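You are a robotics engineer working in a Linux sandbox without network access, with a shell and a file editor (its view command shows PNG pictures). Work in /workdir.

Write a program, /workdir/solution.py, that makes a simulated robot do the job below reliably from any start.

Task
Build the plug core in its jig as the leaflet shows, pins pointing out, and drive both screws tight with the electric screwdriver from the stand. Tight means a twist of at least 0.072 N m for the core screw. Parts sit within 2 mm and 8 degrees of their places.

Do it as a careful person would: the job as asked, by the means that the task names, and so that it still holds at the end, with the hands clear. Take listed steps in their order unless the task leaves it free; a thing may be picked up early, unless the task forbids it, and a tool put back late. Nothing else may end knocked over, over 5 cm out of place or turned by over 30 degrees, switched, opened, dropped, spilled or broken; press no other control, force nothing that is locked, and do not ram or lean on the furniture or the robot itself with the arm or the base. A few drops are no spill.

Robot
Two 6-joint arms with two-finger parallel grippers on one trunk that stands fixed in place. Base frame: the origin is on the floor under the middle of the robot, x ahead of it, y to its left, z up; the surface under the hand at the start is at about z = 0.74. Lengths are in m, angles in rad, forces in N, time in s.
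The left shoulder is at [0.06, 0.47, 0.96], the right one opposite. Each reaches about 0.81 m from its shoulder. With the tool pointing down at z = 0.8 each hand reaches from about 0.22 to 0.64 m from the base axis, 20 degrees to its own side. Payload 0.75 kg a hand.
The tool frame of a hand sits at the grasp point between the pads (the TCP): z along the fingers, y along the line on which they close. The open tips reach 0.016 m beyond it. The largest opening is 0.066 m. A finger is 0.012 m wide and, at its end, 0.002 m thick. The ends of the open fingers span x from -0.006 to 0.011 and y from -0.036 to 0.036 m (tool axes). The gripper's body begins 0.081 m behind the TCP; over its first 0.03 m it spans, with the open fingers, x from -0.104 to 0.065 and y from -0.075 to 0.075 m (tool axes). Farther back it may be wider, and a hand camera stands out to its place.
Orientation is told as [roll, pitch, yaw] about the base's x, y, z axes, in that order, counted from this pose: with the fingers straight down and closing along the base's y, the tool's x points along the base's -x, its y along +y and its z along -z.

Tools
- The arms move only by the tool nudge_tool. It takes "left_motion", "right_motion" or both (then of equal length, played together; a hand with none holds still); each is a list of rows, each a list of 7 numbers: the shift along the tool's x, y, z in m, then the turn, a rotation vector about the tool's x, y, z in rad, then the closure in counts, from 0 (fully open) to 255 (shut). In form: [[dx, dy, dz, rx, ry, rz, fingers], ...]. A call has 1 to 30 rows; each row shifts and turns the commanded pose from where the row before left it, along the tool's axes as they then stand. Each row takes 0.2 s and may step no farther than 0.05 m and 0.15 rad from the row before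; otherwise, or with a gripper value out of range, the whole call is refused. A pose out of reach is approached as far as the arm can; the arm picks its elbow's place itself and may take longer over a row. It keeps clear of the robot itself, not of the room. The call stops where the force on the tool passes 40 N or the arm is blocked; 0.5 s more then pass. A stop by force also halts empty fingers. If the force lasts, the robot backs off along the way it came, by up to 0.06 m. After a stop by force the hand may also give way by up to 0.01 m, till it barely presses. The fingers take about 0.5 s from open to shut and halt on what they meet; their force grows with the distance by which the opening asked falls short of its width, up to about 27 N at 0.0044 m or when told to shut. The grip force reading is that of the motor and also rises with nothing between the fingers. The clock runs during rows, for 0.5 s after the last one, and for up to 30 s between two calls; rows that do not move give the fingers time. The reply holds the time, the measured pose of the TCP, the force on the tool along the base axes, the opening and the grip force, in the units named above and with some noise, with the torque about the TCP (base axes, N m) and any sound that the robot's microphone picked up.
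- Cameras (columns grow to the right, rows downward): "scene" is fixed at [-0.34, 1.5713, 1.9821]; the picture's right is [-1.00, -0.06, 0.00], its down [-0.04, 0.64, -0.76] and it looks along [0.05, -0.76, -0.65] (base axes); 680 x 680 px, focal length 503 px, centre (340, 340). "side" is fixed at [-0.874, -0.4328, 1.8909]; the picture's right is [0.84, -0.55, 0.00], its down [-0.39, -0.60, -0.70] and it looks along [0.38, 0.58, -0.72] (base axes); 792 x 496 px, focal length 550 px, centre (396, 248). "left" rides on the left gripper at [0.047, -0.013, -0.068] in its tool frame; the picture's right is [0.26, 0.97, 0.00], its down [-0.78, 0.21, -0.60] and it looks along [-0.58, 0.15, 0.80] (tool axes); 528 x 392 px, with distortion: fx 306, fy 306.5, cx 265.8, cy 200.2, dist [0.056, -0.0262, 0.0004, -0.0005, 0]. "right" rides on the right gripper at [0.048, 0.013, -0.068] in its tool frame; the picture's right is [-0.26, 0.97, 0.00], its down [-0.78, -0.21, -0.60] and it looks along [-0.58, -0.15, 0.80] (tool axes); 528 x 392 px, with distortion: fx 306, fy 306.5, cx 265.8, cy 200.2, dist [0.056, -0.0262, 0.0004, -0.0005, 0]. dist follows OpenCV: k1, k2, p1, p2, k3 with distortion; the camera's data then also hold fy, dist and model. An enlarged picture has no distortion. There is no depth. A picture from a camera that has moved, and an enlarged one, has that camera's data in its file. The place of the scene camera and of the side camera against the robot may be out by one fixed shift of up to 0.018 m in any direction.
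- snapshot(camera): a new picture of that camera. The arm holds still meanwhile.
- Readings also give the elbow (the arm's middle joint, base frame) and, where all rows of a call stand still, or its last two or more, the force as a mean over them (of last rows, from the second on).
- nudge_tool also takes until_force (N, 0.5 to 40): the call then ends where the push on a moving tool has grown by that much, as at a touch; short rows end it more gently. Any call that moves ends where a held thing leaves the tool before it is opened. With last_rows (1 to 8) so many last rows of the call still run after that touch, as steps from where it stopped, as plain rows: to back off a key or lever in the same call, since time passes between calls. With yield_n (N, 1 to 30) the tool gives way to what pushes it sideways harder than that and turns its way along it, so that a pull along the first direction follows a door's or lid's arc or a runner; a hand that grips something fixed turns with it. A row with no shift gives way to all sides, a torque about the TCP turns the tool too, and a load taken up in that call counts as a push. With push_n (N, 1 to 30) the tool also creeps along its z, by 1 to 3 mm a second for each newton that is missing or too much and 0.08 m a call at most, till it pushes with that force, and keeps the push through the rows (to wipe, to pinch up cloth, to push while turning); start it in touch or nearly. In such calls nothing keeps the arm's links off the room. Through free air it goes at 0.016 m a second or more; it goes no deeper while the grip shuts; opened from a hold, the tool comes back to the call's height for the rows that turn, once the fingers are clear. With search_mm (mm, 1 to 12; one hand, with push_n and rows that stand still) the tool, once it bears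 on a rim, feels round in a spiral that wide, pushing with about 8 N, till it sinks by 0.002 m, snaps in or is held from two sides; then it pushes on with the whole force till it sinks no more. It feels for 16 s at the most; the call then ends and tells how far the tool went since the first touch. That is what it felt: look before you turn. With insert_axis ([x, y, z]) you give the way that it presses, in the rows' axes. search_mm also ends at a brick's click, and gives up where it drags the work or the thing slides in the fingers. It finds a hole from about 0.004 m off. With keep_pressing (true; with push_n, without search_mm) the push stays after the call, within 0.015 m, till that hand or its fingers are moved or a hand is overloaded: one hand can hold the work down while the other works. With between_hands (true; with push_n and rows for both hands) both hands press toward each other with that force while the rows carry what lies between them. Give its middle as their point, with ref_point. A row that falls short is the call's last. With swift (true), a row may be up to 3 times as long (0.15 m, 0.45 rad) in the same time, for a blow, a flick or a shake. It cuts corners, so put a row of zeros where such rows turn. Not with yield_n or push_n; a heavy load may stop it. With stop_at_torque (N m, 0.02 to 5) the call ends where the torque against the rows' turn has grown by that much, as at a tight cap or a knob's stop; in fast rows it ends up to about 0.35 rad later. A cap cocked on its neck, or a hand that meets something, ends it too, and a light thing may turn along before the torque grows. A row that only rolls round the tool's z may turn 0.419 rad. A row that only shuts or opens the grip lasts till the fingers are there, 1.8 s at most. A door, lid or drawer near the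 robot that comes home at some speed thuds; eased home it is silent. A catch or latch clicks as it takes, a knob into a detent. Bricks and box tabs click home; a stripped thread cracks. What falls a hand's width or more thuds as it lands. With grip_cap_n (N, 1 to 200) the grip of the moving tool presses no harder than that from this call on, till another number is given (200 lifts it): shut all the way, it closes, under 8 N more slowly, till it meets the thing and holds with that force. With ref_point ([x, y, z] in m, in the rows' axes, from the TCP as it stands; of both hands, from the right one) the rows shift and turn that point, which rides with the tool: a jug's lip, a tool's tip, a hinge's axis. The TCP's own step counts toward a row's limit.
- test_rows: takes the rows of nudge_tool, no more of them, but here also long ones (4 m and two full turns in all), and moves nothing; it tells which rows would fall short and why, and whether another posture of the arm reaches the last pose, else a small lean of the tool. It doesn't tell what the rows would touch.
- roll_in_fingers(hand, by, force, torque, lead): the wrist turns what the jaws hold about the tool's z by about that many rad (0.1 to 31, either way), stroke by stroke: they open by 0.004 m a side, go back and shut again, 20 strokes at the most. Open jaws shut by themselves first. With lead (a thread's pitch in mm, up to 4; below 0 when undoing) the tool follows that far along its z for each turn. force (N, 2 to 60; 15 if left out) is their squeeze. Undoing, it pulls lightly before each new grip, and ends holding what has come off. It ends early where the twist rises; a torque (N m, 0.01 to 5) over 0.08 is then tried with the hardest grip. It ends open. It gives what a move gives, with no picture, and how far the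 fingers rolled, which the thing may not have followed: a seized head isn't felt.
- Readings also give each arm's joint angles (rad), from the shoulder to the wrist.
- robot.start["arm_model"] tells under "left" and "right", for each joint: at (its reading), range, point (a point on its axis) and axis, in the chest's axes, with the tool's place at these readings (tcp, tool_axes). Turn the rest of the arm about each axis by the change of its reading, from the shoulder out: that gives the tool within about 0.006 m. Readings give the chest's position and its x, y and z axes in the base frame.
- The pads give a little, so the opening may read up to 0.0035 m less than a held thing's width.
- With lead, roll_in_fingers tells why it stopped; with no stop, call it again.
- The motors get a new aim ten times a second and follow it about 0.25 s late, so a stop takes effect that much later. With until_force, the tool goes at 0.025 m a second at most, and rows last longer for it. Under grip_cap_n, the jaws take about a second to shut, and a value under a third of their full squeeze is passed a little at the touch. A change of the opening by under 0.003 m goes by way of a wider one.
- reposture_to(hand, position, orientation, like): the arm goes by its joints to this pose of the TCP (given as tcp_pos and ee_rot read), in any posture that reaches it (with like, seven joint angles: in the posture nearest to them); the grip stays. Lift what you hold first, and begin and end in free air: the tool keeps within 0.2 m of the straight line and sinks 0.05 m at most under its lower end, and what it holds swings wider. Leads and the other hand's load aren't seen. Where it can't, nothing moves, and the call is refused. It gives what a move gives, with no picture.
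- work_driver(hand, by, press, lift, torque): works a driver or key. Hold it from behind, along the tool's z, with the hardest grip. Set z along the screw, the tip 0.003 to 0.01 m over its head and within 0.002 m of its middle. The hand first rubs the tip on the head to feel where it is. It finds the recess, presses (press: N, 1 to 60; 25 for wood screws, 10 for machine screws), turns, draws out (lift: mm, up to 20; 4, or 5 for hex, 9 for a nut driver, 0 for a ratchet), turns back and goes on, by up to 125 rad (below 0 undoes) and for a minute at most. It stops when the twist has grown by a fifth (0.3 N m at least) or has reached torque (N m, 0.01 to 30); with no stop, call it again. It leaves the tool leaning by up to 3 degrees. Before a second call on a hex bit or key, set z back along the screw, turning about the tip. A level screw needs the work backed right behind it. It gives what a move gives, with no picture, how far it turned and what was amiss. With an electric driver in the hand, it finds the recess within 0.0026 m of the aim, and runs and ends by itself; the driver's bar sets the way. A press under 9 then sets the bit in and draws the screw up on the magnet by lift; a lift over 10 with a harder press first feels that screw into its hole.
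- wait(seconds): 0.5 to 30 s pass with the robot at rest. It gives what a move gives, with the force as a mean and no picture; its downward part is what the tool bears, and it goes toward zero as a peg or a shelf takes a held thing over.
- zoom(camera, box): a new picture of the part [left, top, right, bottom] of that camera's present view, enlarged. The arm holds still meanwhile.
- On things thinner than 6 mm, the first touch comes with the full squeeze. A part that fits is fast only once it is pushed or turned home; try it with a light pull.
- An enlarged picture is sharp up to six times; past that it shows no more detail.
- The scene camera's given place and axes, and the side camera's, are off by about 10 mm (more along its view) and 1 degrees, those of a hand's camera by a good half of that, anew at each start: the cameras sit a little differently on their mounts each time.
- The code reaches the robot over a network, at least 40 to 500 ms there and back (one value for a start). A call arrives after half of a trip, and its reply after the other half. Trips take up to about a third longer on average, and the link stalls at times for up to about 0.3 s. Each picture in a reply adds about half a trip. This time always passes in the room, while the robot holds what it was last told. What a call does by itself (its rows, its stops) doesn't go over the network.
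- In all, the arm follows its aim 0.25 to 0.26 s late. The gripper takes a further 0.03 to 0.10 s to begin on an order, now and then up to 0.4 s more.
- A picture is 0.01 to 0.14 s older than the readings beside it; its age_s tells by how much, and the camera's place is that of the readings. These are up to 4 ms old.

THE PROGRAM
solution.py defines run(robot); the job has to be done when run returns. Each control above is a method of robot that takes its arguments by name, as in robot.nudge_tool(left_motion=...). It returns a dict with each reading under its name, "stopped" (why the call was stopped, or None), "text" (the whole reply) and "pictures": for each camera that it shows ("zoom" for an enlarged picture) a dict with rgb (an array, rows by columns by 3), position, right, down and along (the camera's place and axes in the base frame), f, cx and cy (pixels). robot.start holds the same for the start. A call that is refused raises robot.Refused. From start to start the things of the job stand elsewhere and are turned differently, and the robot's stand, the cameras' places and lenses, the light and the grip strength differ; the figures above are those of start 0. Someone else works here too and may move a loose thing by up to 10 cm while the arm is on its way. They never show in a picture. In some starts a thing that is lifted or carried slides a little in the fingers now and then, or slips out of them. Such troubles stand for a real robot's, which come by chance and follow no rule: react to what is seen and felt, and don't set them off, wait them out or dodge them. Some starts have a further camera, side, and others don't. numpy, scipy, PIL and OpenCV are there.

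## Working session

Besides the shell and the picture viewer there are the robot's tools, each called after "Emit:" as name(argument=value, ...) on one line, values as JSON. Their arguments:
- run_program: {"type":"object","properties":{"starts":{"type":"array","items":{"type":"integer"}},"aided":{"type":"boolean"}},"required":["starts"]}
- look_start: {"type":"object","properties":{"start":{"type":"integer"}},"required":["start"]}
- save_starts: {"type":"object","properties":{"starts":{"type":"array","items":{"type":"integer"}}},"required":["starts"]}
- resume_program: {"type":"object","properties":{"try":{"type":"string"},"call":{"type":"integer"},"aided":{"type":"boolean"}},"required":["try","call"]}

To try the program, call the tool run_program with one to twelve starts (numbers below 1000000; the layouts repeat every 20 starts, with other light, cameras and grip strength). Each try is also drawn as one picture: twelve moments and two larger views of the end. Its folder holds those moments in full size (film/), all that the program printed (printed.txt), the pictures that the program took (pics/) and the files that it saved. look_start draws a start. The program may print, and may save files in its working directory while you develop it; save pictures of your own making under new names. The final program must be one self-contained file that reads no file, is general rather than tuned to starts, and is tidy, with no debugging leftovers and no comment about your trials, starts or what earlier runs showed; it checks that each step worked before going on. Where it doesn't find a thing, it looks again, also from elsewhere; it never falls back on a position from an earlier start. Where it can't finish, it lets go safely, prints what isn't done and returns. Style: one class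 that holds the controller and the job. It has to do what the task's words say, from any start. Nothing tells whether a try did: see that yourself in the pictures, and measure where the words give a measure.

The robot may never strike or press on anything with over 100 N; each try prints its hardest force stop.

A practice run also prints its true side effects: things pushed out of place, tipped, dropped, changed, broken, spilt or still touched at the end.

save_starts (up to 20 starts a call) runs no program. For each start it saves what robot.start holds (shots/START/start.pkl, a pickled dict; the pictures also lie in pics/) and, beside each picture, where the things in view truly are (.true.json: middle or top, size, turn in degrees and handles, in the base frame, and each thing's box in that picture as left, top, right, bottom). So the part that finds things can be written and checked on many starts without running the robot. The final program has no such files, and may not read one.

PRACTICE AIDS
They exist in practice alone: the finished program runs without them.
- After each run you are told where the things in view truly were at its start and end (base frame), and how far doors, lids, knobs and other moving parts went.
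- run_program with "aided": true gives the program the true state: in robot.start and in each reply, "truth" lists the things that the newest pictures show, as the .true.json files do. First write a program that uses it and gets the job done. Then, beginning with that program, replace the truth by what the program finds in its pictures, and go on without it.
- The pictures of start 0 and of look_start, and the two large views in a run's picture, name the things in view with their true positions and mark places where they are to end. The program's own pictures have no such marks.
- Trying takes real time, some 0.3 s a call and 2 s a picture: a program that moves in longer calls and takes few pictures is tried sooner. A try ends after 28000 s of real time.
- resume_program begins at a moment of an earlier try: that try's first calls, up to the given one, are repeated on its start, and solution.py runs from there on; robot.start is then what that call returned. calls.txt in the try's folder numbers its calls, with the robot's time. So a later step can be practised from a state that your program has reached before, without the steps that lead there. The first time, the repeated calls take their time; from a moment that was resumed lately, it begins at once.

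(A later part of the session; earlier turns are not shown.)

Emit:
run_program(starts=[0,1,2,3,4,5,6,8,9,10], aided=true)

```text
start 0: the program ran to its end; ended at 13 s after 15 calls; force stops 0; side effects: none; picture: runs/007_start0/film.png
truly, at the start (base frame, m): core shell middle [0.313, 0.408, 0.75], turned -3.0 degrees; core cover middle [0.378, 0.303, 0.752], turned 104.0 degrees; contact fork middle [0.329, 0.112, 0.752], turned -96.0 degrees; contact fork middle [0.323, 0.061, 0.752], turned -96.0 degrees; divider middle [0.318, 0.007, 0.752], turned -96.0 degrees; prong carrier middle [0.281, 0.078, 0.752], turned -96.0 degrees; core screw middle [0.273, 0.001, 0.755], turned -96.0 degrees; electric cross screwdriver middle [0.489, -0.08, 0.899], turned -90.0 degrees; way bar (green end pushed in: it drives in; red: o middle [0.484, -0.08, 0.848], slid to 0.005 (shut -0.005, open 0.005); core parts holder middle [0.301, 0.063, 0.745], turned -96.0 degrees; electric cross screwdriver shaft middle [0.49, -0.08, 0.795], turned to 0.0 degrees (shut 0.0, open 360.0); shell tray middle [0.345, 0.354, 0.747], turned -74.0 degrees; safety shutter middle [0.39, 0.607, 0.75], turned -90.0 degrees; socket face middle [0.459, 0.607, 0.75], turned -90.0 degrees; cord inlet middle [0.325, 0.607, 0.755], turned -90.0 degrees; rocker switch middle [0.325, 0.665, 0.765], turned -90.0 degrees
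truly, at the end (base frame, m): core shell middle [0.313, 0.408, 0.75], turned -3.0 degrees; core cover middle [0.378, 0.303, 0.752], turned 104.0 degrees; contact fork middle [0.323, 0.061, 0.752], turned -96.0 degrees; divider middle [0.318, 0.007, 0.752], turned -96.0 degrees; prong carrier middle [0.281, 0.078, 0.752], turned -96.0 degrees; core screw middle [0.276, 0.033, 0.755], turned -96.0 degrees; core screw middle [0.273, 0.001, 0.755], turned -96.0 degrees; electric cross screwdriver middle [0.489, -0.08, 0.899], turned -90.0 degrees; core parts holder middle [0.301, 0.063, 0.745], turned -96.0 degrees; shell tray middle [0.345, 0.354, 0.747], turned -74.0 degrees
truly, parts that move: way bar (green end pushed in: it drives in; red: o slides from -5 (shut) to 5 (open) mm: 5 at the start, 5 to 5 on the way, 5 at the end; electric cross screwdriver shaft turns from 0 (shut) to 360 (open) degrees: 0 at the start, 0 to 0 on the way, 0 at the end

start 1: the program ran to its end; ended at 9 s after 15 calls; force stops 0; side effects: none; picture: runs/007_start1/film.png
truly, at the start (base frame, m): core shell middle [0.449, 0.352, 0.75], turned -117.0 degrees; core cover middle [0.398, 0.282, 0.752], turned -112.0 degrees; contact fork middle [0.392, 0.044, 0.752], turned -84.0 degrees; contact fork middle [0.397, -0.008, 0.752], turned -84.0 degrees; divider middle [0.403, -0.062, 0.752], turned -84.0 degrees; thermal cutout middle [0.576, 0.27, 0.748], turned -86.0 degrees; prong carrier middle [0.352, 0.001, 0.752], turned -84.0 degrees; core screw middle [0.357, -0.044, 0.755], turned -84.0 degrees; core screw middle [0.36, -0.076, 0.755], turned -84.0 degrees; core parts holder middle [0.375, -0.01, 0.745], turned -84.0 degrees; shell tray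 middle [0.416, 0.326, 0.747], turned -112.0 degrees; electric cross screwdriver middle [0.589, -0.08, 0.899], turned -90.0 degrees; way bar (green end pushed in: it drives in; red: o middle [0.584, -0.08, 0.848], slid to 0.005 (shut -0.005, open 0.005); electric cross screwdriver shaft middle [0.59, -0.08, 0.795], turned to 0.0 degrees (shut 0.0, open 360.0); core leaflet middle [0.72, 0.229, 0.873], turned -89.0 degrees; cord inlet middle [0.425, 0.608, 0.755], turned -90.0 degrees
truly, at the end (base frame, m): core shell middle [0.449, 0.352, 0.75], turned -117.0 degrees; core cover middle [0.398, 0.282, 0.752], turned -112.0 degrees; contact fork middle [0.392, 0.044, 0.752], turned -84.0 degrees; contact fork middle [0.397, -0.008, 0.752], turned -84.0 degrees; divider middle [0.403, -0.062, 0.752], turned -84.0 degrees; thermal cutout middle [0.576, 0.27, 0.748], turned -86.0 degrees; prong carrier middle [0.352, 0.001, 0.752], turned -84.0 degrees; core screw middle [0.357, -0.044, 0.755], turned -84.0 degrees; shell tray middle [0.416, 0.326, 0.747], turned -112.0 degrees; electric cross screwdriver middle [0.589, -0.08, 0.899], turned -90.0 degrees; core parts holder middle [0.375, -0.01, 0.745], turned -84.0 degrees
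truly, parts that move: way bar (green end pushed in: it drives in; red: o slides from -5 (shut) to 5 (open) mm: 5 at the start, 5 to 5 on the way, 5 at the end; electric cross screwdriver shaft turns from 0 (shut) to 360 (open) degrees: 0 at the start, 0 to 0 on the way, 0 at the end

start 2: the program ran to its end; ended at 11 s after 15 calls; force stops 0; side effects: none; picture: runs/007_start2/film.png
truly, at the start (base frame, m): core shell middle [0.426, 0.254, 0.75], turned -149.0 degrees; core cover middle [0.46, 0.173, 0.752], turned -59.0 degrees; contact fork middle [0.4, -0.082, 0.752], turned -87.0 degrees; contact fork middle [0.403, -0.134, 0.752], turned -87.0 degrees; divider middle [0.407, -0.188, 0.752], turned -87.0 degrees; thermal cutout middle [0.468, -0.263, 0.748], turned 56.0 degrees; prong carrier middle [0.359, -0.124, 0.752], turned -87.0 degrees; core screw middle [0.362, -0.169, 0.755], turned -87.0 degrees; core screw middle [0.363, -0.201, 0.755], turned -87.0 degrees; electric cross screwdriver middle [0.589, -0.23, 0.899], turned -90.0 degrees; way bar (green end pushed in: it drives in; red: o middle [0.584, -0.23, 0.848], slid to 0.005 (shut -0.005, open 0.005); core parts holder middle [0.382, -0.135, 0.745], turned -87.0 degrees; electric cross screwdriver shaft middle [0.59, -0.23, 0.795], turned to 0.0 degrees (shut 0.0, open 360.0); shell tray middle [0.435, 0.214, 0.747], turned -59.0 degrees
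truly, at the end (base frame, m): core shell middle [0.426, 0.254, 0.75], turned -149.0 degrees; core cover middle [0.46, 0.173, 0.752], turned -59.0 degrees; contact fork middle [0.4, -0.082, 0.752], turned -87.0 degrees; contact fork middle [0.403, -0.134, 0.752], turned -87.0 degrees; divider middle [0.407, -0.188, 0.752], turned -87.0 degrees; thermal cutout middle [0.468, -0.263, 0.748], turned 56.0 degrees; prong carrier middle [0.359, -0.124, 0.752], turned -87.0 degrees; core screw middle [0.362, -0.169, 0.755], turned -87.0 degrees; core parts holder middle [0.382, -0.135, 0.745], turned -87.0 degrees; electric cross screwdriver middle [0.589, -0.23, 0.899], turned -90.0 degrees; shell tray middle [0.435, 0.214, 0.747], turned -59.0 degrees; way bar (green end pushed in: it drives in; red: o middle [0.584, -0.23, 0.848], slid to 0.005 (shut -0.005, open 0.005); electric cross screwdriver shaft middle [0.59, -0.23, 0.795], turned to 0.0 degrees (shut 0.0, open 360.0); cord inlet middle [0.425, 0.457, 0.755], turned -90.0 degrees
truly, parts that move: way bar (green end pushed in: it drives in; red: o slides from -5 (shut) to 5 (open) mm: 5 at the start, 5 to 5 on the way, 5 at the end; electric cross screwdriver shaft turns from 0 (shut) to 360 (open) degrees: 0 at the start, 0 to 0 on the way, 0 at the end

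start 3: the program ran to its end; ended at 11 s after 15 calls; force stops 0; side effects: none; picture: runs/007_start3/film.png
truly, at the start (base frame, m): core shell middle [0.394, 0.273, 0.75], turned -95.0 degrees; core cover middle [0.379, 0.154, 0.752], turned -170.0 degrees; thermal cutout middle [0.465, 0.01, 0.748], turned 13.0 degrees; prong carrier middle [0.304, -0.173, 0.752], turned -83.0 degrees; electric cross screwdriver middle [0.439, -0.18, 0.899], turned -90.0 degrees; shell tray middle [0.39, 0.227, 0.747], turned -95.0 degrees; core leaflet middle [0.635, -0.005, 0.873], turned -89.0 degrees; core parts holder middle [0.328, -0.183, 0.745], turned -83.0 degrees
truly, at the end (base frame, m): core shell middle [0.394, 0.273, 0.75], turned -95.0 degrees; core cover middle [0.379, 0.154, 0.752], turned -170.0 degrees; divider middle [0.356, -0.234, 0.752], turned -83.0 degrees; thermal cutout middle [0.465, 0.01, 0.748], turned 13.0 degrees; prong carrier middle [0.304, -0.173, 0.752], turned -83.0 degrees; core screw middle [0.31, -0.217, 0.755], turned -83.0 degrees; electric cross screwdriver middle [0.439, -0.18, 0.899], turned -90.0 degrees; way bar (green end pushed in: it drives in; red: o middle [0.434, -0.18, 0.848], slid to 0.005 (shut -0.005, open 0.005); core parts holder middle [0.328, -0.183, 0.745], turned -83.0 degrees; shell tray middle [0.39, 0.227, 0.747], turned -95.0 degrees
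truly, parts that move: way bar (green end pushed in: it drives in; red: o slides from -5 (shut) to 5 (open) mm: 5 at the start, 5 to 5 on the way, 5 at the end; electric cross screwdriver shaft turns from 0 (shut) to 360 (open) degrees: 0 at the start, 0 to 0 on the way, 0 at the end

start 4: the program ran to its end; ended at 8 s after 15 calls; force stops 0; side effects: none; picture: runs/007_start4/film.png
truly, at the start (base frame, m): core shell middle [0.292, 0.093, 0.75], turned -93.0 degrees; core cover middle [0.286, -0.002, 0.752], turned -93.0 degrees; contact fork middle [0.393, -0.173, 0.752], turned -81.0 degrees; contact fork middle [0.401, -0.225, 0.752], turned -81.0 degrees; divider middle [0.41, -0.278, 0.752], turned -81.0 degrees; prong carrier middle [0.356, -0.219, 0.752], turned -81.0 degrees; core screw middle [0.363, -0.263, 0.755], turned -81.0 degrees; core screw middle [0.368, -0.295, 0.755], turned -81.0 degrees; electric cross screwdriver middle [0.489, -0.28, 0.899], turned -90.0 degrees; way bar (green end pushed in: it drives in; red: o middle [0.484, -0.28, 0.848], slid to 0.005 (shut -0.005, open 0.005); electric cross screwdriver shaft middle [0.49, -0.28, 0.795], turned to 0.0 degrees (shut 0.0, open 360.0); core parts holder middle [0.38, -0.228, 0.745], turned -81.0 degrees; shell tray middle [0.289, 0.046, 0.747], turned -93.0 degrees; core leaflet middle [0.65, 0.12, 0.873], turned -106.0 degrees
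truly, at the end (base frame, m): core shell middle [0.292, 0.093, 0.75], turned -93.0 degrees; core cover middle [0.286, -0.002, 0.752], turned -93.0 degrees; contact fork middle [0.393, -0.173, 0.752], turned -81.0 degrees; contact fork middle [0.401, -0.225, 0.752], turned -81.0 degrees; divider middle [0.41, -0.278, 0.752], turned -81.0 degrees; thermal cutout middle [0.273, -0.175, 0.748], turned 170.0 degrees; prong carrier middle [0.356, -0.219, 0.752], turned -81.0 degrees; electric cross screwdriver middle [0.489, -0.28, 0.899], turned -90.0 degrees; core parts holder middle [0.38, -0.228, 0.745], turned -81.0 degrees; shell tray middle [0.289, 0.046, 0.747], turned -93.0 degrees; cord inlet middle [0.325, 0.407, 0.755], turned -90.0 degrees; safety shutter middle [0.39, 0.407, 0.75], turned -90.0 degrees; rocker switch middle [0.325, 0.465, 0.765], turned -90.0 degrees; socket face middle [0.459, 0.407, 0.75], turned -90.0 degrees; safety shutter middle [0.39, 0.465, 0.75], turned -90.0 degrees; strip parts tray middle [0.395, 0.465, 0.747], turned -90.0 degrees
truly, parts that move: way bar (green end pushed in: it drives in; red: o slides from -5 (shut) to 5 (open) mm: 5 at the start, 5 to 5 on the way, 5 at the end; electric cross screwdriver shaft turns from 0 (shut) to 360 (open) degrees: 0 at the start, 0 to 0 on the way, 0 at the end

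start 5: the program ran to its end; ended at 10 s after 15 calls; force stops 0; side effects: none; picture: runs/007_start5/film.png
truly, at the start (base frame, m): core shell middle [0.429, 0.208, 0.75], turned 178.0 degrees; core cover middle [0.388, 0.094, 0.752], turned -105.0 degrees; contact fork middle [0.409, -0.202, 0.752], turned -78.0 degrees; divider middle [0.431, -0.305, 0.752], turned -78.0 degrees; thermal cutout middle [0.503, -0.364, 0.748], turned -55.0 degrees; prong carrier middle [0.374, -0.249, 0.752], turned -78.0 degrees; electric cross screwdriver middle [0.539, -0.28, 0.899], turned -90.0 degrees; core parts holder middle [0.398, -0.257, 0.745], turned -78.0 degrees; shell tray middle [0.401, 0.14, 0.747], turned -105.0 degrees
truly, at the end (base frame, m): core shell middle [0.429, 0.208, 0.75], turned 178.0 degrees; core cover middle [0.388, 0.094, 0.752], turned -105.0 degrees; contact fork middle [0.409, -0.202, 0.752], turned -78.0 degrees; divider middle [0.431, -0.305, 0.752], turned -78.0 degrees; prong carrier middle [0.374, -0.249, 0.752], turned -78.0 degrees; electric cross screwdriver middle [0.539, -0.28, 0.899], turned -90.0 degrees; core parts holder middle [0.398, -0.257, 0.745], turned -78.0 degrees; shell tray middle [0.401, 0.14, 0.747], turned -105.0 degrees; cord inlet middle [0.375, 0.407, 0.755], turned -90.0 degrees; rocker switch middle [0.375, 0.465, 0.765], turned -90.0 degrees; safety shutter middle [0.44, 0.407, 0.75], turned -90.0 degrees
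truly, parts that move: way bar (green end pushed in: it drives in; red: o slides from -5 (shut) to 5 (open) mm: 5 at the start, 5 to 5 on the way, 5 at the end; electric cross screwdriver shaft turns from 0 (shut) to 360 (open) degrees: 0 at the start, 0 to 0 on the way, 0 at the end

start 6: the program ran to its end; ended at 8 s after 15 calls; force stops 0; side effects: none; picture: runs/007_start6/film.png
truly, at the start (base frame, m): core shell middle [0.361, 0.267, 0.75], turned -80.0 degrees; core cover middle [0.377, 0.174, 0.752], turned -80.0 degrees; thermal cutout middle [0.409, -0.186, 0.748], turned 169.0 degrees; prong carrier middle [0.29, -0.185, 0.752], turned -112.0 degrees; electric cross screwdriver middle [0.489, -0.23, 0.899], turned -90.0 degrees; way bar (green end pushed in: it drives in; red: o middle [0.484, -0.23, 0.848], slid to 0.005 (shut -0.005, open 0.005); electric cross screwdriver shaft middle [0.49, -0.23, 0.795], turned to 0.0 degrees (shut 0.0, open 360.0); core parts holder middle [0.306, -0.205, 0.745], turned -112.0 degrees; shell tray middle [0.369, 0.221, 0.747], turned -80.0 degrees; core leaflet middle [0.642, -0.031, 0.873], turned -85.0 degrees
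truly, at the end (base frame, m): core shell middle [0.361, 0.267, 0.75], turned -80.0 degrees; core cover middle [0.377, 0.174, 0.752], turned -80.0 degrees; contact fork middle [0.326, -0.213, 0.752], turned -112.0 degrees; divider middle [0.307, -0.263, 0.752], turned -112.0 degrees; thermal cutout middle [0.409, -0.186, 0.748], turned 169.0 degrees; prong carrier middle [0.29, -0.185, 0.752], turned -112.0 degrees; core screw middle [0.274, -0.227, 0.755], turned -112.0 degrees; core screw middle [0.262, -0.256, 0.755], turned -112.0 degrees; electric cross screwdriver middle [0.489, -0.23, 0.899], turned -90.0 degrees; way bar (green end pushed in: it drives in; red: o middle [0.484, -0.23, 0.848], slid to 0.005 (shut -0.005, open 0.005); core parts holder middle [0.306, -0.205, 0.745], turned -112.0 degrees; shell tray middle [0.369, 0.221, 0.747], turned -80.0 degrees; electric cross screwdriver shaft middle [0.49, -0.23, 0.795], turned to 0.0 degrees (shut 0.0, open 360.0); cord inlet middle [0.325, 0.457, 0.755], turned -90.0 degrees; safety shutter middle [0.39, 0.457, 0.75], turned -90.0 degrees; rocker switch middle [0.325, 0.515, 0.765], turned -90.0 degrees
truly, parts that move: way bar (green end pushed in: it drives in; red: o slides from -5 (shut) to 5 (open) mm: 5 at the start, 5 to 5 on the way, 5 at the end; electric cross screwdriver shaft turns from 0 (shut) to 360 (open) degrees: 0 at the start, 0 to 0 on the way, 0 at the end

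start 8: the program ran to its end; ended at 10 s after 15 calls; force stops 0; side effects: none; picture: runs/007_start8/film.png
truly, at the start (base frame, m): core shell middle [0.321, 0.252, 0.75], turned -25.0 degrees; core cover middle [0.329, 0.143, 0.752], turned -45.0 degrees; divider middle [0.297, -0.22, 0.752], turned -98.0 degrees; thermal cutout middle [0.366, -0.299, 0.748], turned -48.0 degrees; prong carrier middle [0.263, -0.147, 0.752], turned -98.0 degrees; electric cross screwdriver middle [0.489, -0.18, 0.899], turned -90.0 degrees; way bar (green end pushed in: it drives in; red: o middle [0.484, -0.18, 0.848], slid to 0.005 (shut -0.005, open 0.005); shell tray middle [0.324, 0.188, 0.747], turned -101.0 degrees; core parts holder middle [0.283, -0.163, 0.745], turned -98.0 degrees; core leaflet middle [0.662, 0.143, 0.873], turned -109.0 degrees
truly, at the end (base frame, m): core shell middle [0.321, 0.252, 0.75], turned -25.0 degrees; core cover middle [0.329, 0.143, 0.752], turned -45.0 degrees; contact fork middle [0.311, -0.115, 0.752], turned -98.0 degrees; contact fork middle [0.304, -0.166, 0.752], turned -98.0 degrees; divider middle [0.297, -0.22, 0.752], turned -98.0 degrees; prong carrier middle [0.263, -0.147, 0.752], turned -98.0 degrees; core screw middle [0.257, -0.192, 0.755], turned -98.0 degrees; core screw middle [0.252, -0.224, 0.755], turned -98.0 degrees; electric cross screwdriver middle [0.489, -0.18, 0.899], turned -90.0 degrees; way bar (green end pushed in: it drives in; red: o middle [0.484, -0.18, 0.848], slid to 0.005 (shut -0.005, open 0.005); shell tray middle [0.324, 0.188, 0.747], turned -101.0 degrees; core parts holder middle [0.283, -0.163, 0.745], turned -98.0 degrees
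truly, parts that move: way bar (green end pushed in: it drives in; red: o slides from -5 (shut) to 5 (open) mm: 5 at the start, 5 to 5 on the way, 5 at the end; electric cross screwdriver shaft turns from 0 (shut) to 360 (open) degrees: 0 at the start, 0 to 0 on the way, 0 at the end

start 9: the program ran to its end; ended at 8 s after 15 calls; force stops 0; side effects: none; picture: runs/007_start9/film.png
truly, at the start (base frame, m): core shell middle [0.484, 0.32, 0.75], turned -81.0 degrees; core cover middle [0.478, 0.201, 0.752], turned 36.0 degrees; contact fork middle [0.467, -0.114, 0.752], turned -104.0 degrees; contact fork middle [0.455, -0.165, 0.752], turned -104.0 degrees; divider middle [0.442, -0.217, 0.752], turned -104.0 degrees; thermal cutout middle [0.341, 0.152, 0.748], turned 40.0 degrees; prong carrier middle [0.415, -0.141, 0.752], turned -104.0 degrees; core screw middle [0.404, -0.185, 0.755], turned -104.0 degrees; electric cross screwdriver middle [0.539, -0.18, 0.899], turned -90.0 degrees; core parts holder middle [0.433, -0.159, 0.745], turned -104.0 degrees; shell tray middle [0.463, 0.254, 0.747], turned -101.0 degrees
truly, at the end (base frame, m): core shell middle [0.484, 0.32, 0.75], turned -81.0 degrees; core cover middle [0.478, 0.201, 0.752], turned 36.0 degrees; contact fork middle [0.455, -0.165, 0.752], turned -104.0 degrees; divider middle [0.442, -0.217, 0.752], turned -104.0 degrees; thermal cutout middle [0.341, 0.152, 0.748], turned 40.0 degrees; prong carrier middle [0.415, -0.141, 0.752], turned -104.0 degrees; core screw middle [0.404, -0.185, 0.755], turned -104.0 degrees; core screw middle [0.396, -0.216, 0.755], turned -104.0 degrees; electric cross screwdriver middle [0.539, -0.18, 0.899], turned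 -90.0 degrees; way bar (green end pushed in: it drives in; red: o middle [0.534, -0.18, 0.848], slid to 0.005 (shut -0.005, open 0.005); core parts holder middle [0.433, -0.159, 0.745], turned -104.0 degrees; shell tray middle [0.463, 0.254, 0.747], turned -101.0 degrees
truly, parts that move: electric cross screwdriver shaft turns from 0 (shut) to 360 (open) degrees: 0 at the start, 0 to 0 on the way, 0 at the end; way bar (green end pushed in: it drives in; red: o slides from -5 (shut) to 5 (open) mm: 5 at the start, 5 to 5 on the way, 5 at the end

start 10: the program ran to its end; ended at 8 s after 15 calls; force stops 0; side effects: none; picture: runs/007_start10/film.png
truly, at the start (base frame, m): core shell middle [0.486, 0.375, 0.75], turned -77.0 degrees; core cover middle [0.507, 0.282, 0.752], turned -77.0 degrees; contact fork middle [0.412, -0.066, 0.752], turned -116.0 degrees; contact fork middle [0.389, -0.113, 0.752], turned -116.0 degrees; divider middle [0.365, -0.161, 0.752], turned -116.0 degrees; prong carrier middle [0.355, -0.081, 0.752], turned -116.0 degrees; core screw middle [0.335, -0.122, 0.755], turned -116.0 degrees; core screw middle [0.321, -0.151, 0.755], turned -116.0 degrees; electric cross screwdriver middle [0.539, -0.13, 0.899], turned -90.0 degrees; core parts holder middle [0.369, -0.103, 0.745], turned -116.0 degrees; way bar (green end pushed in: it drives in; red: o middle [0.534, -0.13, 0.848], slid to 0.005 (shut -0.005, open 0.005); electric cross screwdriver shaft middle [0.54, -0.13, 0.795], turned to 0.0 degrees (shut 0.0, open 360.0); shell tray middle [0.496, 0.329, 0.747], turned -77.0 degrees
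truly, at the end (base frame, m): core shell middle [0.486, 0.375, 0.75], turned -77.0 degrees; core cover middle [0.507, 0.282, 0.752], turned -77.0 degrees; contact fork middle [0.412, -0.066, 0.752], turned -116.0 degrees; prong carrier middle [0.355, -0.081, 0.752], turned -116.0 degrees; electric cross screwdriver middle [0.539, -0.13, 0.899], turned -90.0 degrees; way bar (green end pushed in: it drives in; red: o middle [0.534, -0.13, 0.848], slid to 0.005 (shut -0.005, open 0.005); core parts holder middle [0.369, -0.103, 0.745], turned -116.0 degrees; electric cross screwdriver shaft middle [0.54, -0.13, 0.795], turned to 0.0 degrees (shut 0.0, open 360.0); shell tray middle [0.496, 0.329, 0.747], turned -77.0 degrees
truly, parts that move: way bar (green end pushed in: it drives in; red: o slides from -5 (shut) to 5 (open) mm: 5 at the start, 5 to 5 on the way, 5 at the end; electric cross screwdriver shaft turns from 0 (shut) to 360 (open) degrees: 0 at the start, 0 to 0 on the way, 0 at the end
```

```bash
ls /workdir/runs
```

```text
002_start16
003_start7
004_start7
005_start7
006_start7
007_start0
007_start1
007_start10
007_start2
007_start3
007_start4
007_start5
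007_start6
007_start8
007_start9
```

```bash
cd /workdir && ls && ls dev src runs
```

```text
dev
pics
runs
shots
solution.py
src
start0
v
dev:
base.py
bk.py
e2.py
e3.py
e4.py
e5.py
e6.py
kin.py
m1.py
m2.py
m3.py
mod.py
mont.py
top.py
util.py

runs:
002_start16
003_start7
004_start7
005_start7
006_start7
007_start0
007_start1
007_start10
007_start2
007_start3
007_start4
007_start5
007_start6
007_start8
007_start9

src:
a_geom.py
c_vision.py
```

```bash
cd /workdir && cat src/a_geom.py src/c_vision.py
```

```text
"""Builds the plug core in its jig and drives both screws.

The arms are soft and their readings are off by millimetres and degrees, so every fine move is
steered by the hand's own camera: solid models of the parts are fitted to the edges in its picture.
Lengths are in metres, except that shapes are written down in millimetres.
"""
import itertools

import cv2
import numpy as np
from scipy.spatial.transform import Rotation

MM = 0.001
DEG = np.pi / 180
HANDS = ("left", "right")
TABLE = 0.74
UP = np.array([0.0, 0.0, 1.0])
FINGERS_DOWN = np.diag([-1.0, 1.0, -1.0])


# ---------------------------------------------------------------- poses

def frame(rotation=None, position=(0, 0, 0)):
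    pose = np.eye(4)
    if rotation is not None:
        pose[:3, :3] = rotation
    pose[:3, 3] = position
    return pose


def inverse(pose):
    return frame(pose[:3, :3].T, -pose[:3, :3].T @ pose[:3, 3])


def about_y(angle):
    c, s = np.cos(angle), np.sin(angle)
    return np.array([[c, 0, s], [0, 1, 0], [-s, 0, c]])


def about_z(angle):
    c, s = np.cos(angle), np.sin(angle)
    return np.array([[c, -s, 0], [s, c, 0], [0, 0, 1]])


def turn(vector):
    return Rotation.from_rotvec(vector).as_matrix()


def turn_vector(rotation):
    return Rotation.from_matrix(rotation).as_rotvec()


def apply(pose, points):
    return np.asarray(points) @ pose[:3, :3].T + pose[:3, 3]


def shifted(pose, shift):
    return frame(pose[:3, :3], pose[:3, 3] + shift)


def moved(pose, step):
    """The pose after a shift and a turn (six numbers) along its own axes."""
    return pose @ frame(turn(step[3:]), step[:3])


def step_between(start, end):
    """The six numbers by which `moved` leads from start to end."""
    change = inverse(start) @ end
    return np.r_[change[:3, 3], turn_vector(change[:3, :3])]


def yaw_of(pose):
    return np.arctan2(pose[1, 0], pose[0, 0])


def wrapped(angle):
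    return (angle + np.pi) % (2 * np.pi) - np.pi


def length(vector):
    return np.linalg.norm(vector, axis=-1)


def unit(vector):
    return vector / np.maximum(length(vector), 1e-12)[..., None]


def spread(x, y, z, roll, pitch, yaw):
    """Six standard deviations of a pose, given in millimetres and degrees."""
    return np.array([x * MM, y * MM, z * MM, roll * DEG, pitch * DEG, yaw * DEG])


# ---------------------------------------------------------------- solids

def arc(radius, start=0, end=360, centre=(0, 0), count=24):
    angles = np.linspace(start, end, count, endpoint=end - start != 360) * DEG
    return np.c_[np.cos(angles), np.sin(angles)] * radius + centre


def box(x0, x1, y0, y1, radius=0):
    if not radius:
        return np.array([(x1, y1), (x0, y1), (x0, y0), (x1, y0)], float)
    corners = box(x0 + radius, x1 - radius, y0 + radius, y1 - radius)
    return np.vstack([arc(radius, 90 * k, 90 * k + 90, c, 5) for k, c in enumerate(corners)])


def keyhole(radius, nose, half_width):
    angle = np.arcsin(half_width / radius) / DEG
    return np.vstack([arc(radius, angle, 360 - angle, count=36), (nose, -half_width), (nose, half_width)])


def prism(outline, z0, z1, colour, top=None, pockets=(), wall=None, trust=(1, 1, 0.3), pose=None):
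    """Faces and edges of an upright solid with an anticlockwise outline.

    `top` is the upper outline where it differs, a pocket is (outline, height of its floor, shade),
    and `trust` weighs the upper, upright and lower edges as evidence in a picture.
    """
    pose = np.eye(4) if pose is None else pose
    colour = np.array(colour, float)
    wall = 0.6 * colour if wall is None else np.array(wall, float)
    axis = pose[:3, 2]
    faces, edges = [], []

    def ring(points, z):
        return apply(pose, np.c_[points, np.full(len(points), z)] * MM)

    def add_walls(low, high, shade, weights):
        normals = unit(np.cross(np.roll(high, -1, 0) - low, high - np.roll(low, -1, 0)))
        for i in range(len(low)):
            j = (i + 1) % len(low)
            faces.append(([np.array([low[i], low[j], high[j], high[i]])], normals[i], shade))
            edges.append((high[i], high[j], axis, normals[i], weights[0]))
            edges.append((low[i], high[i], normals[i - 1], normals[i], weights[1]))
            edges.append((low[i], low[j], -axis, normals[i], weights[2]))

    foot, lid = ring(outline, z0), [ring(outline if top is None else top, z1)]
    add_walls(foot, lid[0], wall, trust)
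    for rim, floor, shade in pockets:
        lid.append(ring(rim[::-1], z1))
        add_walls(ring(rim[::-1], floor), lid[-1], shade * colour, (trust[0], 0, 0))
        faces.append(([ring(rim, floor)], axis, shade * colour))
    faces += [(lid, axis, colour), ([foot], -axis, wall)]
    return faces, [edge for edge in edges if edge[4] > 0]


def solid(*prisms):
    """Several prisms as one model, in arrays."""
    faces = [face for part in prisms for face in part[0]]
    edges = [edge for part in prisms for edge in part[1]]
    loops, count = [], 0
    for face in faces:
        ends = count + np.cumsum([0] + [len(loop) for loop in face[0]])
        loops.append([slice(a, b) for a, b in zip(ends, ends[1:])])
        count = ends[-1]
    model = {"points": np.vstack([loop for face in faces for loop in face[0]]), "loops": loops,
             "centre": np.array([face[0][0].mean(0) for face in faces]),
             "normal": np.array([face[1] for face in faces]),
             "colour": np.array([face[2] for face in faces])}
    for k, key in enumerate(("start", "end", "one side", "other side", "trust")):
        model[key] = np.array([edge[k] for edge in edges])
    return model


# ---------------------------------------------------------------- pictures

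NEAR = 0.01


def project(picture, points):
    """Pixels of points given in the camera's frame."""
    return points[..., :2] / np.maximum(points[..., 2:], 1e-4) * picture["f"] + picture["centre"]


def sight_lines(picture, pixels):
    flat = (np.asarray(pixels, float) - picture["centre"]) / picture["f"]
    return np.concatenate([flat, np.ones_like(flat[..., :1])], -1)


def as_picture(reply):
    return {"rgb": reply["rgb"].astype(np.float32), "f": reply["f"],
            "centre": np.array([reply["cx"], reply["cy"]]) - 0.5}


def shrunk(picture, factor):
    rgb = cv2.resize(picture["rgb"], None, fx=1 / factor, fy=1 / factor, interpolation=cv2.INTER_AREA)
    return {"rgb": rgb, "f": picture["f"] / factor, "centre": (picture["centre"] + 0.5) / factor - 0.5}


def sample(image, pixels, mode=cv2.INTER_LINEAR):
    grid = np.asarray(pixels, np.float32).reshape(len(pixels), -1, 2)
    values = cv2.remap(image, grid, None, mode, borderMode=cv2.BORDER_REPLICATE)
    return values.reshape(np.shape(pixels)[:-1] + image.shape[2:])


def in_front(loop):
    """The part of a polygon that lies in front of the camera."""
    kept = []
    for a, b in zip(loop, np.roll(loop, -1, 0)):
        if a[2] >= NEAR:
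            kept.append(a)
        if (a[2] >= NEAR) != (b[2] >= NEAR):
            kept.append(a + (b - a) * (NEAR - a[2]) / (b[2] - a[2]))
    return np.array(kept).reshape(-1, 3)


def render(picture, bodies, ground):
    """Flat colours, inverse depth and body number at each pixel, for bodies posed in the camera's frame."""
    height, width = picture["rgb"].shape[:2]
    nearness = np.zeros((height, width), np.float32)
    face_at = np.zeros((height, width), np.int32)
    colours, owners = [ground], [-1]
    across = ((np.arange(width) - picture["centre"][0]) / picture["f"]).astype(np.float32)
    down = ((np.arange(height) - picture["centre"][1]) / picture["f"]).astype(np.float32)
    for number, body in enumerate(bodies):
        model, pose = body["model"], body["pose"]
        points = apply(pose, model["points"])
        pixels = project(picture, points)
        normals = model["normal"] @ pose[:3, :3].T
        offsets = np.sum(normals * apply(pose, model["centre"]), 1)
        cut = points[:, 2].min() < NEAR
        for face in np.flatnonzero(offsets < -1e-6):
            loops = [project(picture, in_front(points[s])) if cut else pixels[s] for s in model["loops"][face]]
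            if not len(loops[0]):
                continue
            x0, y0 = np.maximum(loops[0].min(0), 0).astype(int)
            x1, y1 = np.minimum(loops[0].max(0) + 2, (width, height)).astype(int)
            if x0 >= x1 or y0 >= y1:
                continue
            mask = np.zeros((y1 - y0, x1 - x0), np.uint8)
            cv2.fillPoly(mask, [((p - (x0, y0)) * 16).astype(np.int32) for p in loops if len(p)], 1, shift=4)
            a, b, c = (normals[face] / offsets[face]).tolist()
            depths = np.maximum(points[model["loops"][face][0], 2], NEAR)
            plane = np.clip(a * across[x0:x1] + (b * down[y0:y1, None] + c), 1 / depths.max(), 1 / depths.min())
            nearer = (mask > 0) & (plane > nearness[y0:y1, x0:x1])
            nearness[y0:y1, x0:x1][nearer] = plane[nearer]
            face_at[y0:y1, x0:x1][nearer] = len(colours)
            colours.append(model["colour"][face])
            owners.append(number)
    return np.array(colours, np.float32)[face_at], nearness, np.array(owners, np.float32)[face_at]


def visible_edges(picture, body, drawing, spacing=5.0):
    """Points on the body's edges that should show, with the change of colour expected across each."""
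    colours, nearness, _ = drawing
    model, pose = body["model"], body["pose"]
    start, end = apply(pose, model["start"]), apply(pose, model["end"])
    facing = [np.sum(model[side] @ pose[:3, :3].T * (start + end), 1) < 0 for side in ("one side", "other side")]
    sharp = np.sum(model["one side"] * model["other side"], 1) < 0.75
    shown = (facing[0] != facing[1]) | (facing[0] & facing[1] & sharp)
    lengths = np.minimum(length(project(picture, end) - project(picture, start)), 600) * shown
    ends = np.cumsum(lengths)
    along = np.arange(spacing / 2, ends[-1], spacing)
    edge = np.searchsorted(ends, along)
    share = ((ends[edge] - along) / lengths[edge])[:, None]
    local = model["start"][edge] * share + model["end"][edge] * (1 - share)
    points = apply(pose, local)
    pixels = project(picture, points)
    tangent = unit(project(picture, points + 0.01 * (end - start)[edge]) - pixels)
    normal = tangent[:, ::-1] * (1, -1)
    found = {"local": local, "pixel": pixels, "normal": normal, "trust": model["trust"][edge],
             "change": np.zeros_like(local)}
    if not len(local):
        return found
    sides = pixels[:, None] + normal[:, None] * np.array([-1.6, 1.6])[:, None]
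    colour = sample(colours, sides, cv2.INTER_NEAREST)
    change = colour[:, 1] - colour[:, 0]
    nearest = 1 / np.maximum(sample(nearness, sides, cv2.INTER_NEAREST).min(1), 1e-3)
    keep = (length(change) > 0.15 * length(colour.mean(1)) + 6) & (points[:, 2] > NEAR)
    keep &= points[:, 2] < nearest * (1 + 3 / picture["f"]) + 0.5 * MM
    keep &= np.all((pixels > 3) & (pixels < np.array(colours.shape[1::-1]) - 4), 1)
    found["change"] = unit(change)
    return {key: value[keep] for key, value in found.items()}


def edge_candidates(picture, edges, reach):
    """For each edge point the offsets (pixels along its normal) and strengths of the likeliest edges."""
    offsets = np.arange(-reach - 2, reach + 3)
    normal = edges["normal"][:, None]
    line = edges["pixel"][:, None] + normal * offsets[:, None]
    profile = sum(sample(picture["rgb"], line + k * normal[..., ::-1] * (1, -1)) for k in (-2, -1, 0, 1, 2)) / 5
    slope = profile[:, 2:] - profile[:, :-2]
    rise = np.einsum("nkc,nc->nk", slope, edges["change"])
    before, here, after = rise[:, :-2], rise[:, 1:-1], rise[:, 2:]
    contrast = np.maximum(here, 0) ** 2 / (length(slope[:, 1:-1]) + 1) / (length(profile[:, 2:-2]) + 60)
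    strength = np.where((here > before) & (here >= after), contrast ** 2 / (contrast ** 2 + 0.06 ** 2), 0)
    place = offsets[2:-2] + 0.5 * (after - before) / np.maximum(2 * here - before - after, 1e-6)
    best = np.argsort(-strength, 1)[:, :4]
    return np.clip(np.take_along_axis(place, best, 1), -99, 99), np.take_along_axis(strength, best, 1)


def edge_jacobian(picture, points, normal, pose):
    """How far edge points move along their normals (pixels) per step of the pose that carries them."""
    pull = np.c_[normal, -np.sum(normal * points[:, :2], 1) / points[:, 2]] * picture["f"] / points[:, 2:]
    return np.hstack([pull @ pose[:3, :3], np.cross(points - pose[:3, 3], pull) @ pose[:3, :3]])


def refine(picture, bodies, groups, ground, reaches=(10, 4)):
    """Fits bodies to the picture's edges, moving them in place.

    A group has a `pose` (camera frame), the `spread` by which that may be off and the `step` taken
    so far; it carries all bodies that list it in their `groups`, and all groups that list it too.
    Each fitted body gets `match`, the share of its edges found, and `shown`, their length in pixels.
    """
    names = list(groups)
    stiffness = np.concatenate([groups[name]["spread"] for name in names]) ** -2.0
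    fitted = [body for body in bodies if body["groups"]]
    for reach in reaches:
        drawing = render(picture, bodies, ground)
        parts = []
        for number, body in enumerate(fitted):
            edges = body["edges"] = visible_edges(picture, body, drawing)
            body["match"], body["shown"] = 0.0, 5.0 * edges["trust"].sum()
            if len(edges["trust"]):
                points = apply(body["pose"], edges["local"])
                rows = [edge_jacobian(picture, points, edges["normal"], groups[name]["pose"])
                        * (name in body["groups"]) for name in names]
                parts.append((np.hstack(rows), *edge_candidates(picture, edges, reach), edges["trust"],
                              np.full(len(points), number)))
        if not parts:
            return
        rows, places, strengths, trust, owner = map(np.concatenate, zip(*parts))
        taken = np.concatenate([groups[name]["step"] for name in names])
        step = np.zeros(len(taken))
        for width in np.geomspace(0.6 * reach, max(0.9, 0.15 * reach), 12):
            odds = strengths * np.exp(-0.5 * ((places - (rows @ step)[:, None]) / width) ** 2)
            total = odds.sum(1) + 1e-9
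            weight = trust * total / (total + 0.15) / 1.5 ** 2
            normal = rows.T @ (rows * weight[:, None]) + np.diag(stiffness)
            step = np.linalg.solve(normal, rows.T @ (weight * (odds * places).sum(1) / total) - stiffness * taken)
        hit = np.minimum(1, 3 * strengths * np.exp(-0.5 * ((places - (rows @ step)[:, None]) / 1.3) ** 2)).max(1)
        for number in np.unique(owner):
            fitted[number]["match"] = np.average(hit[owner == number], weights=trust[owner == number])
        doubts = np.sqrt(np.diag(np.linalg.inv(normal)))
        for k, name in enumerate(names):
            groups[name]["doubt"] = doubts[6 * k:6 * k + 6]
            move_group(bodies, groups, name, step[6 * k:6 * k + 6])


def move_group(bodies, groups, name, step):
    group = groups[name]
    change = moved(group["pose"], step) @ inverse(group["pose"])
    group["step"] = group["step"] + step
    for item in [*bodies, *groups.values()]:
        if item is group or name in item.get("groups", ()):
            item["pose"] = change @ item["pose"]


def slopes_of(picture, margin):
    """Colour gradients (rows by columns by 6), evened out for contrast, with a blank margin round them."""
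    rgb = cv2.GaussianBlur(picture["rgb"], (0, 0), 0.8)
    slopes = np.concatenate([cv2.Sobel(rgb, -1, 1, 0), cv2.Sobel(rgb, -1, 0, 1)], 2)
    slopes /= (length(slopes) + 0.25 * (length(rgb) + 60))[..., None]
    return np.pad(slopes, ((margin, margin), (margin, margin), (0, 0)))


def best_shift(picture, bodies, groups, name, ground, reach, trials=((0, 0, 0, 0, 0, 0),)):
    """Slides a group over the picture by up to `reach` pixels, after each trial step.

    Returns how well its edges fit at best, and the step that brings it there.
    """
    drawing = render(picture, bodies, ground)
    members = [(body["pose"], visible_edges(picture, body, drawing, 2.0)) for body in bodies if name in body["groups"]]
    points = np.vstack([apply(pose, edges["local"]) for pose, edges in members])
    if len(points) < 8:
        return 0.0, np.zeros(6)
    few = slice(None, None, 1 + len(points) // 300)
    normal, change, trust = (np.concatenate([edges[key] for _, edges in members])[few]
                             for key in ("normal", "change", "trust"))
    wanted = (normal[:, :, None] * change[:, None, :]).reshape(-1, 6).astype(np.float32)
    slopes = slopes_of(picture, reach)
    pose, size = groups[name]["pose"], 2 * reach + 1
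    offsets = np.stack(np.meshgrid(np.arange(size), np.arange(size)), -1) - reach
    best = (-1.0, None)
    for trial in trials:
        tried = moved(pose, np.array(trial, float))
        there = apply(tried @ inverse(pose), points[few])
        pixels = np.clip(np.rint(project(picture, there)).astype(int), 0, np.array(picture["rgb"].shape[1::-1]) - 1)
        votes = sum(weight * np.maximum(slopes[y:y + size, x:x + size] @ want, 0) ** 2
                    for (x, y), want, weight in zip(pixels, wanted, trust.tolist())) / trust.sum()
        votes = votes * (1 - 0.12 * (length(offsets) / reach) ** 2)
        if votes.max() > best[0]:
            middle = there.mean(0)
            sight = sight_lines(picture, project(picture, middle) + offsets.reshape(-1, 2)[votes.argmax()])
            best = (float(votes.max()), step_between(pose, shifted(tried, sight * middle[2] - middle)))
    return best
```

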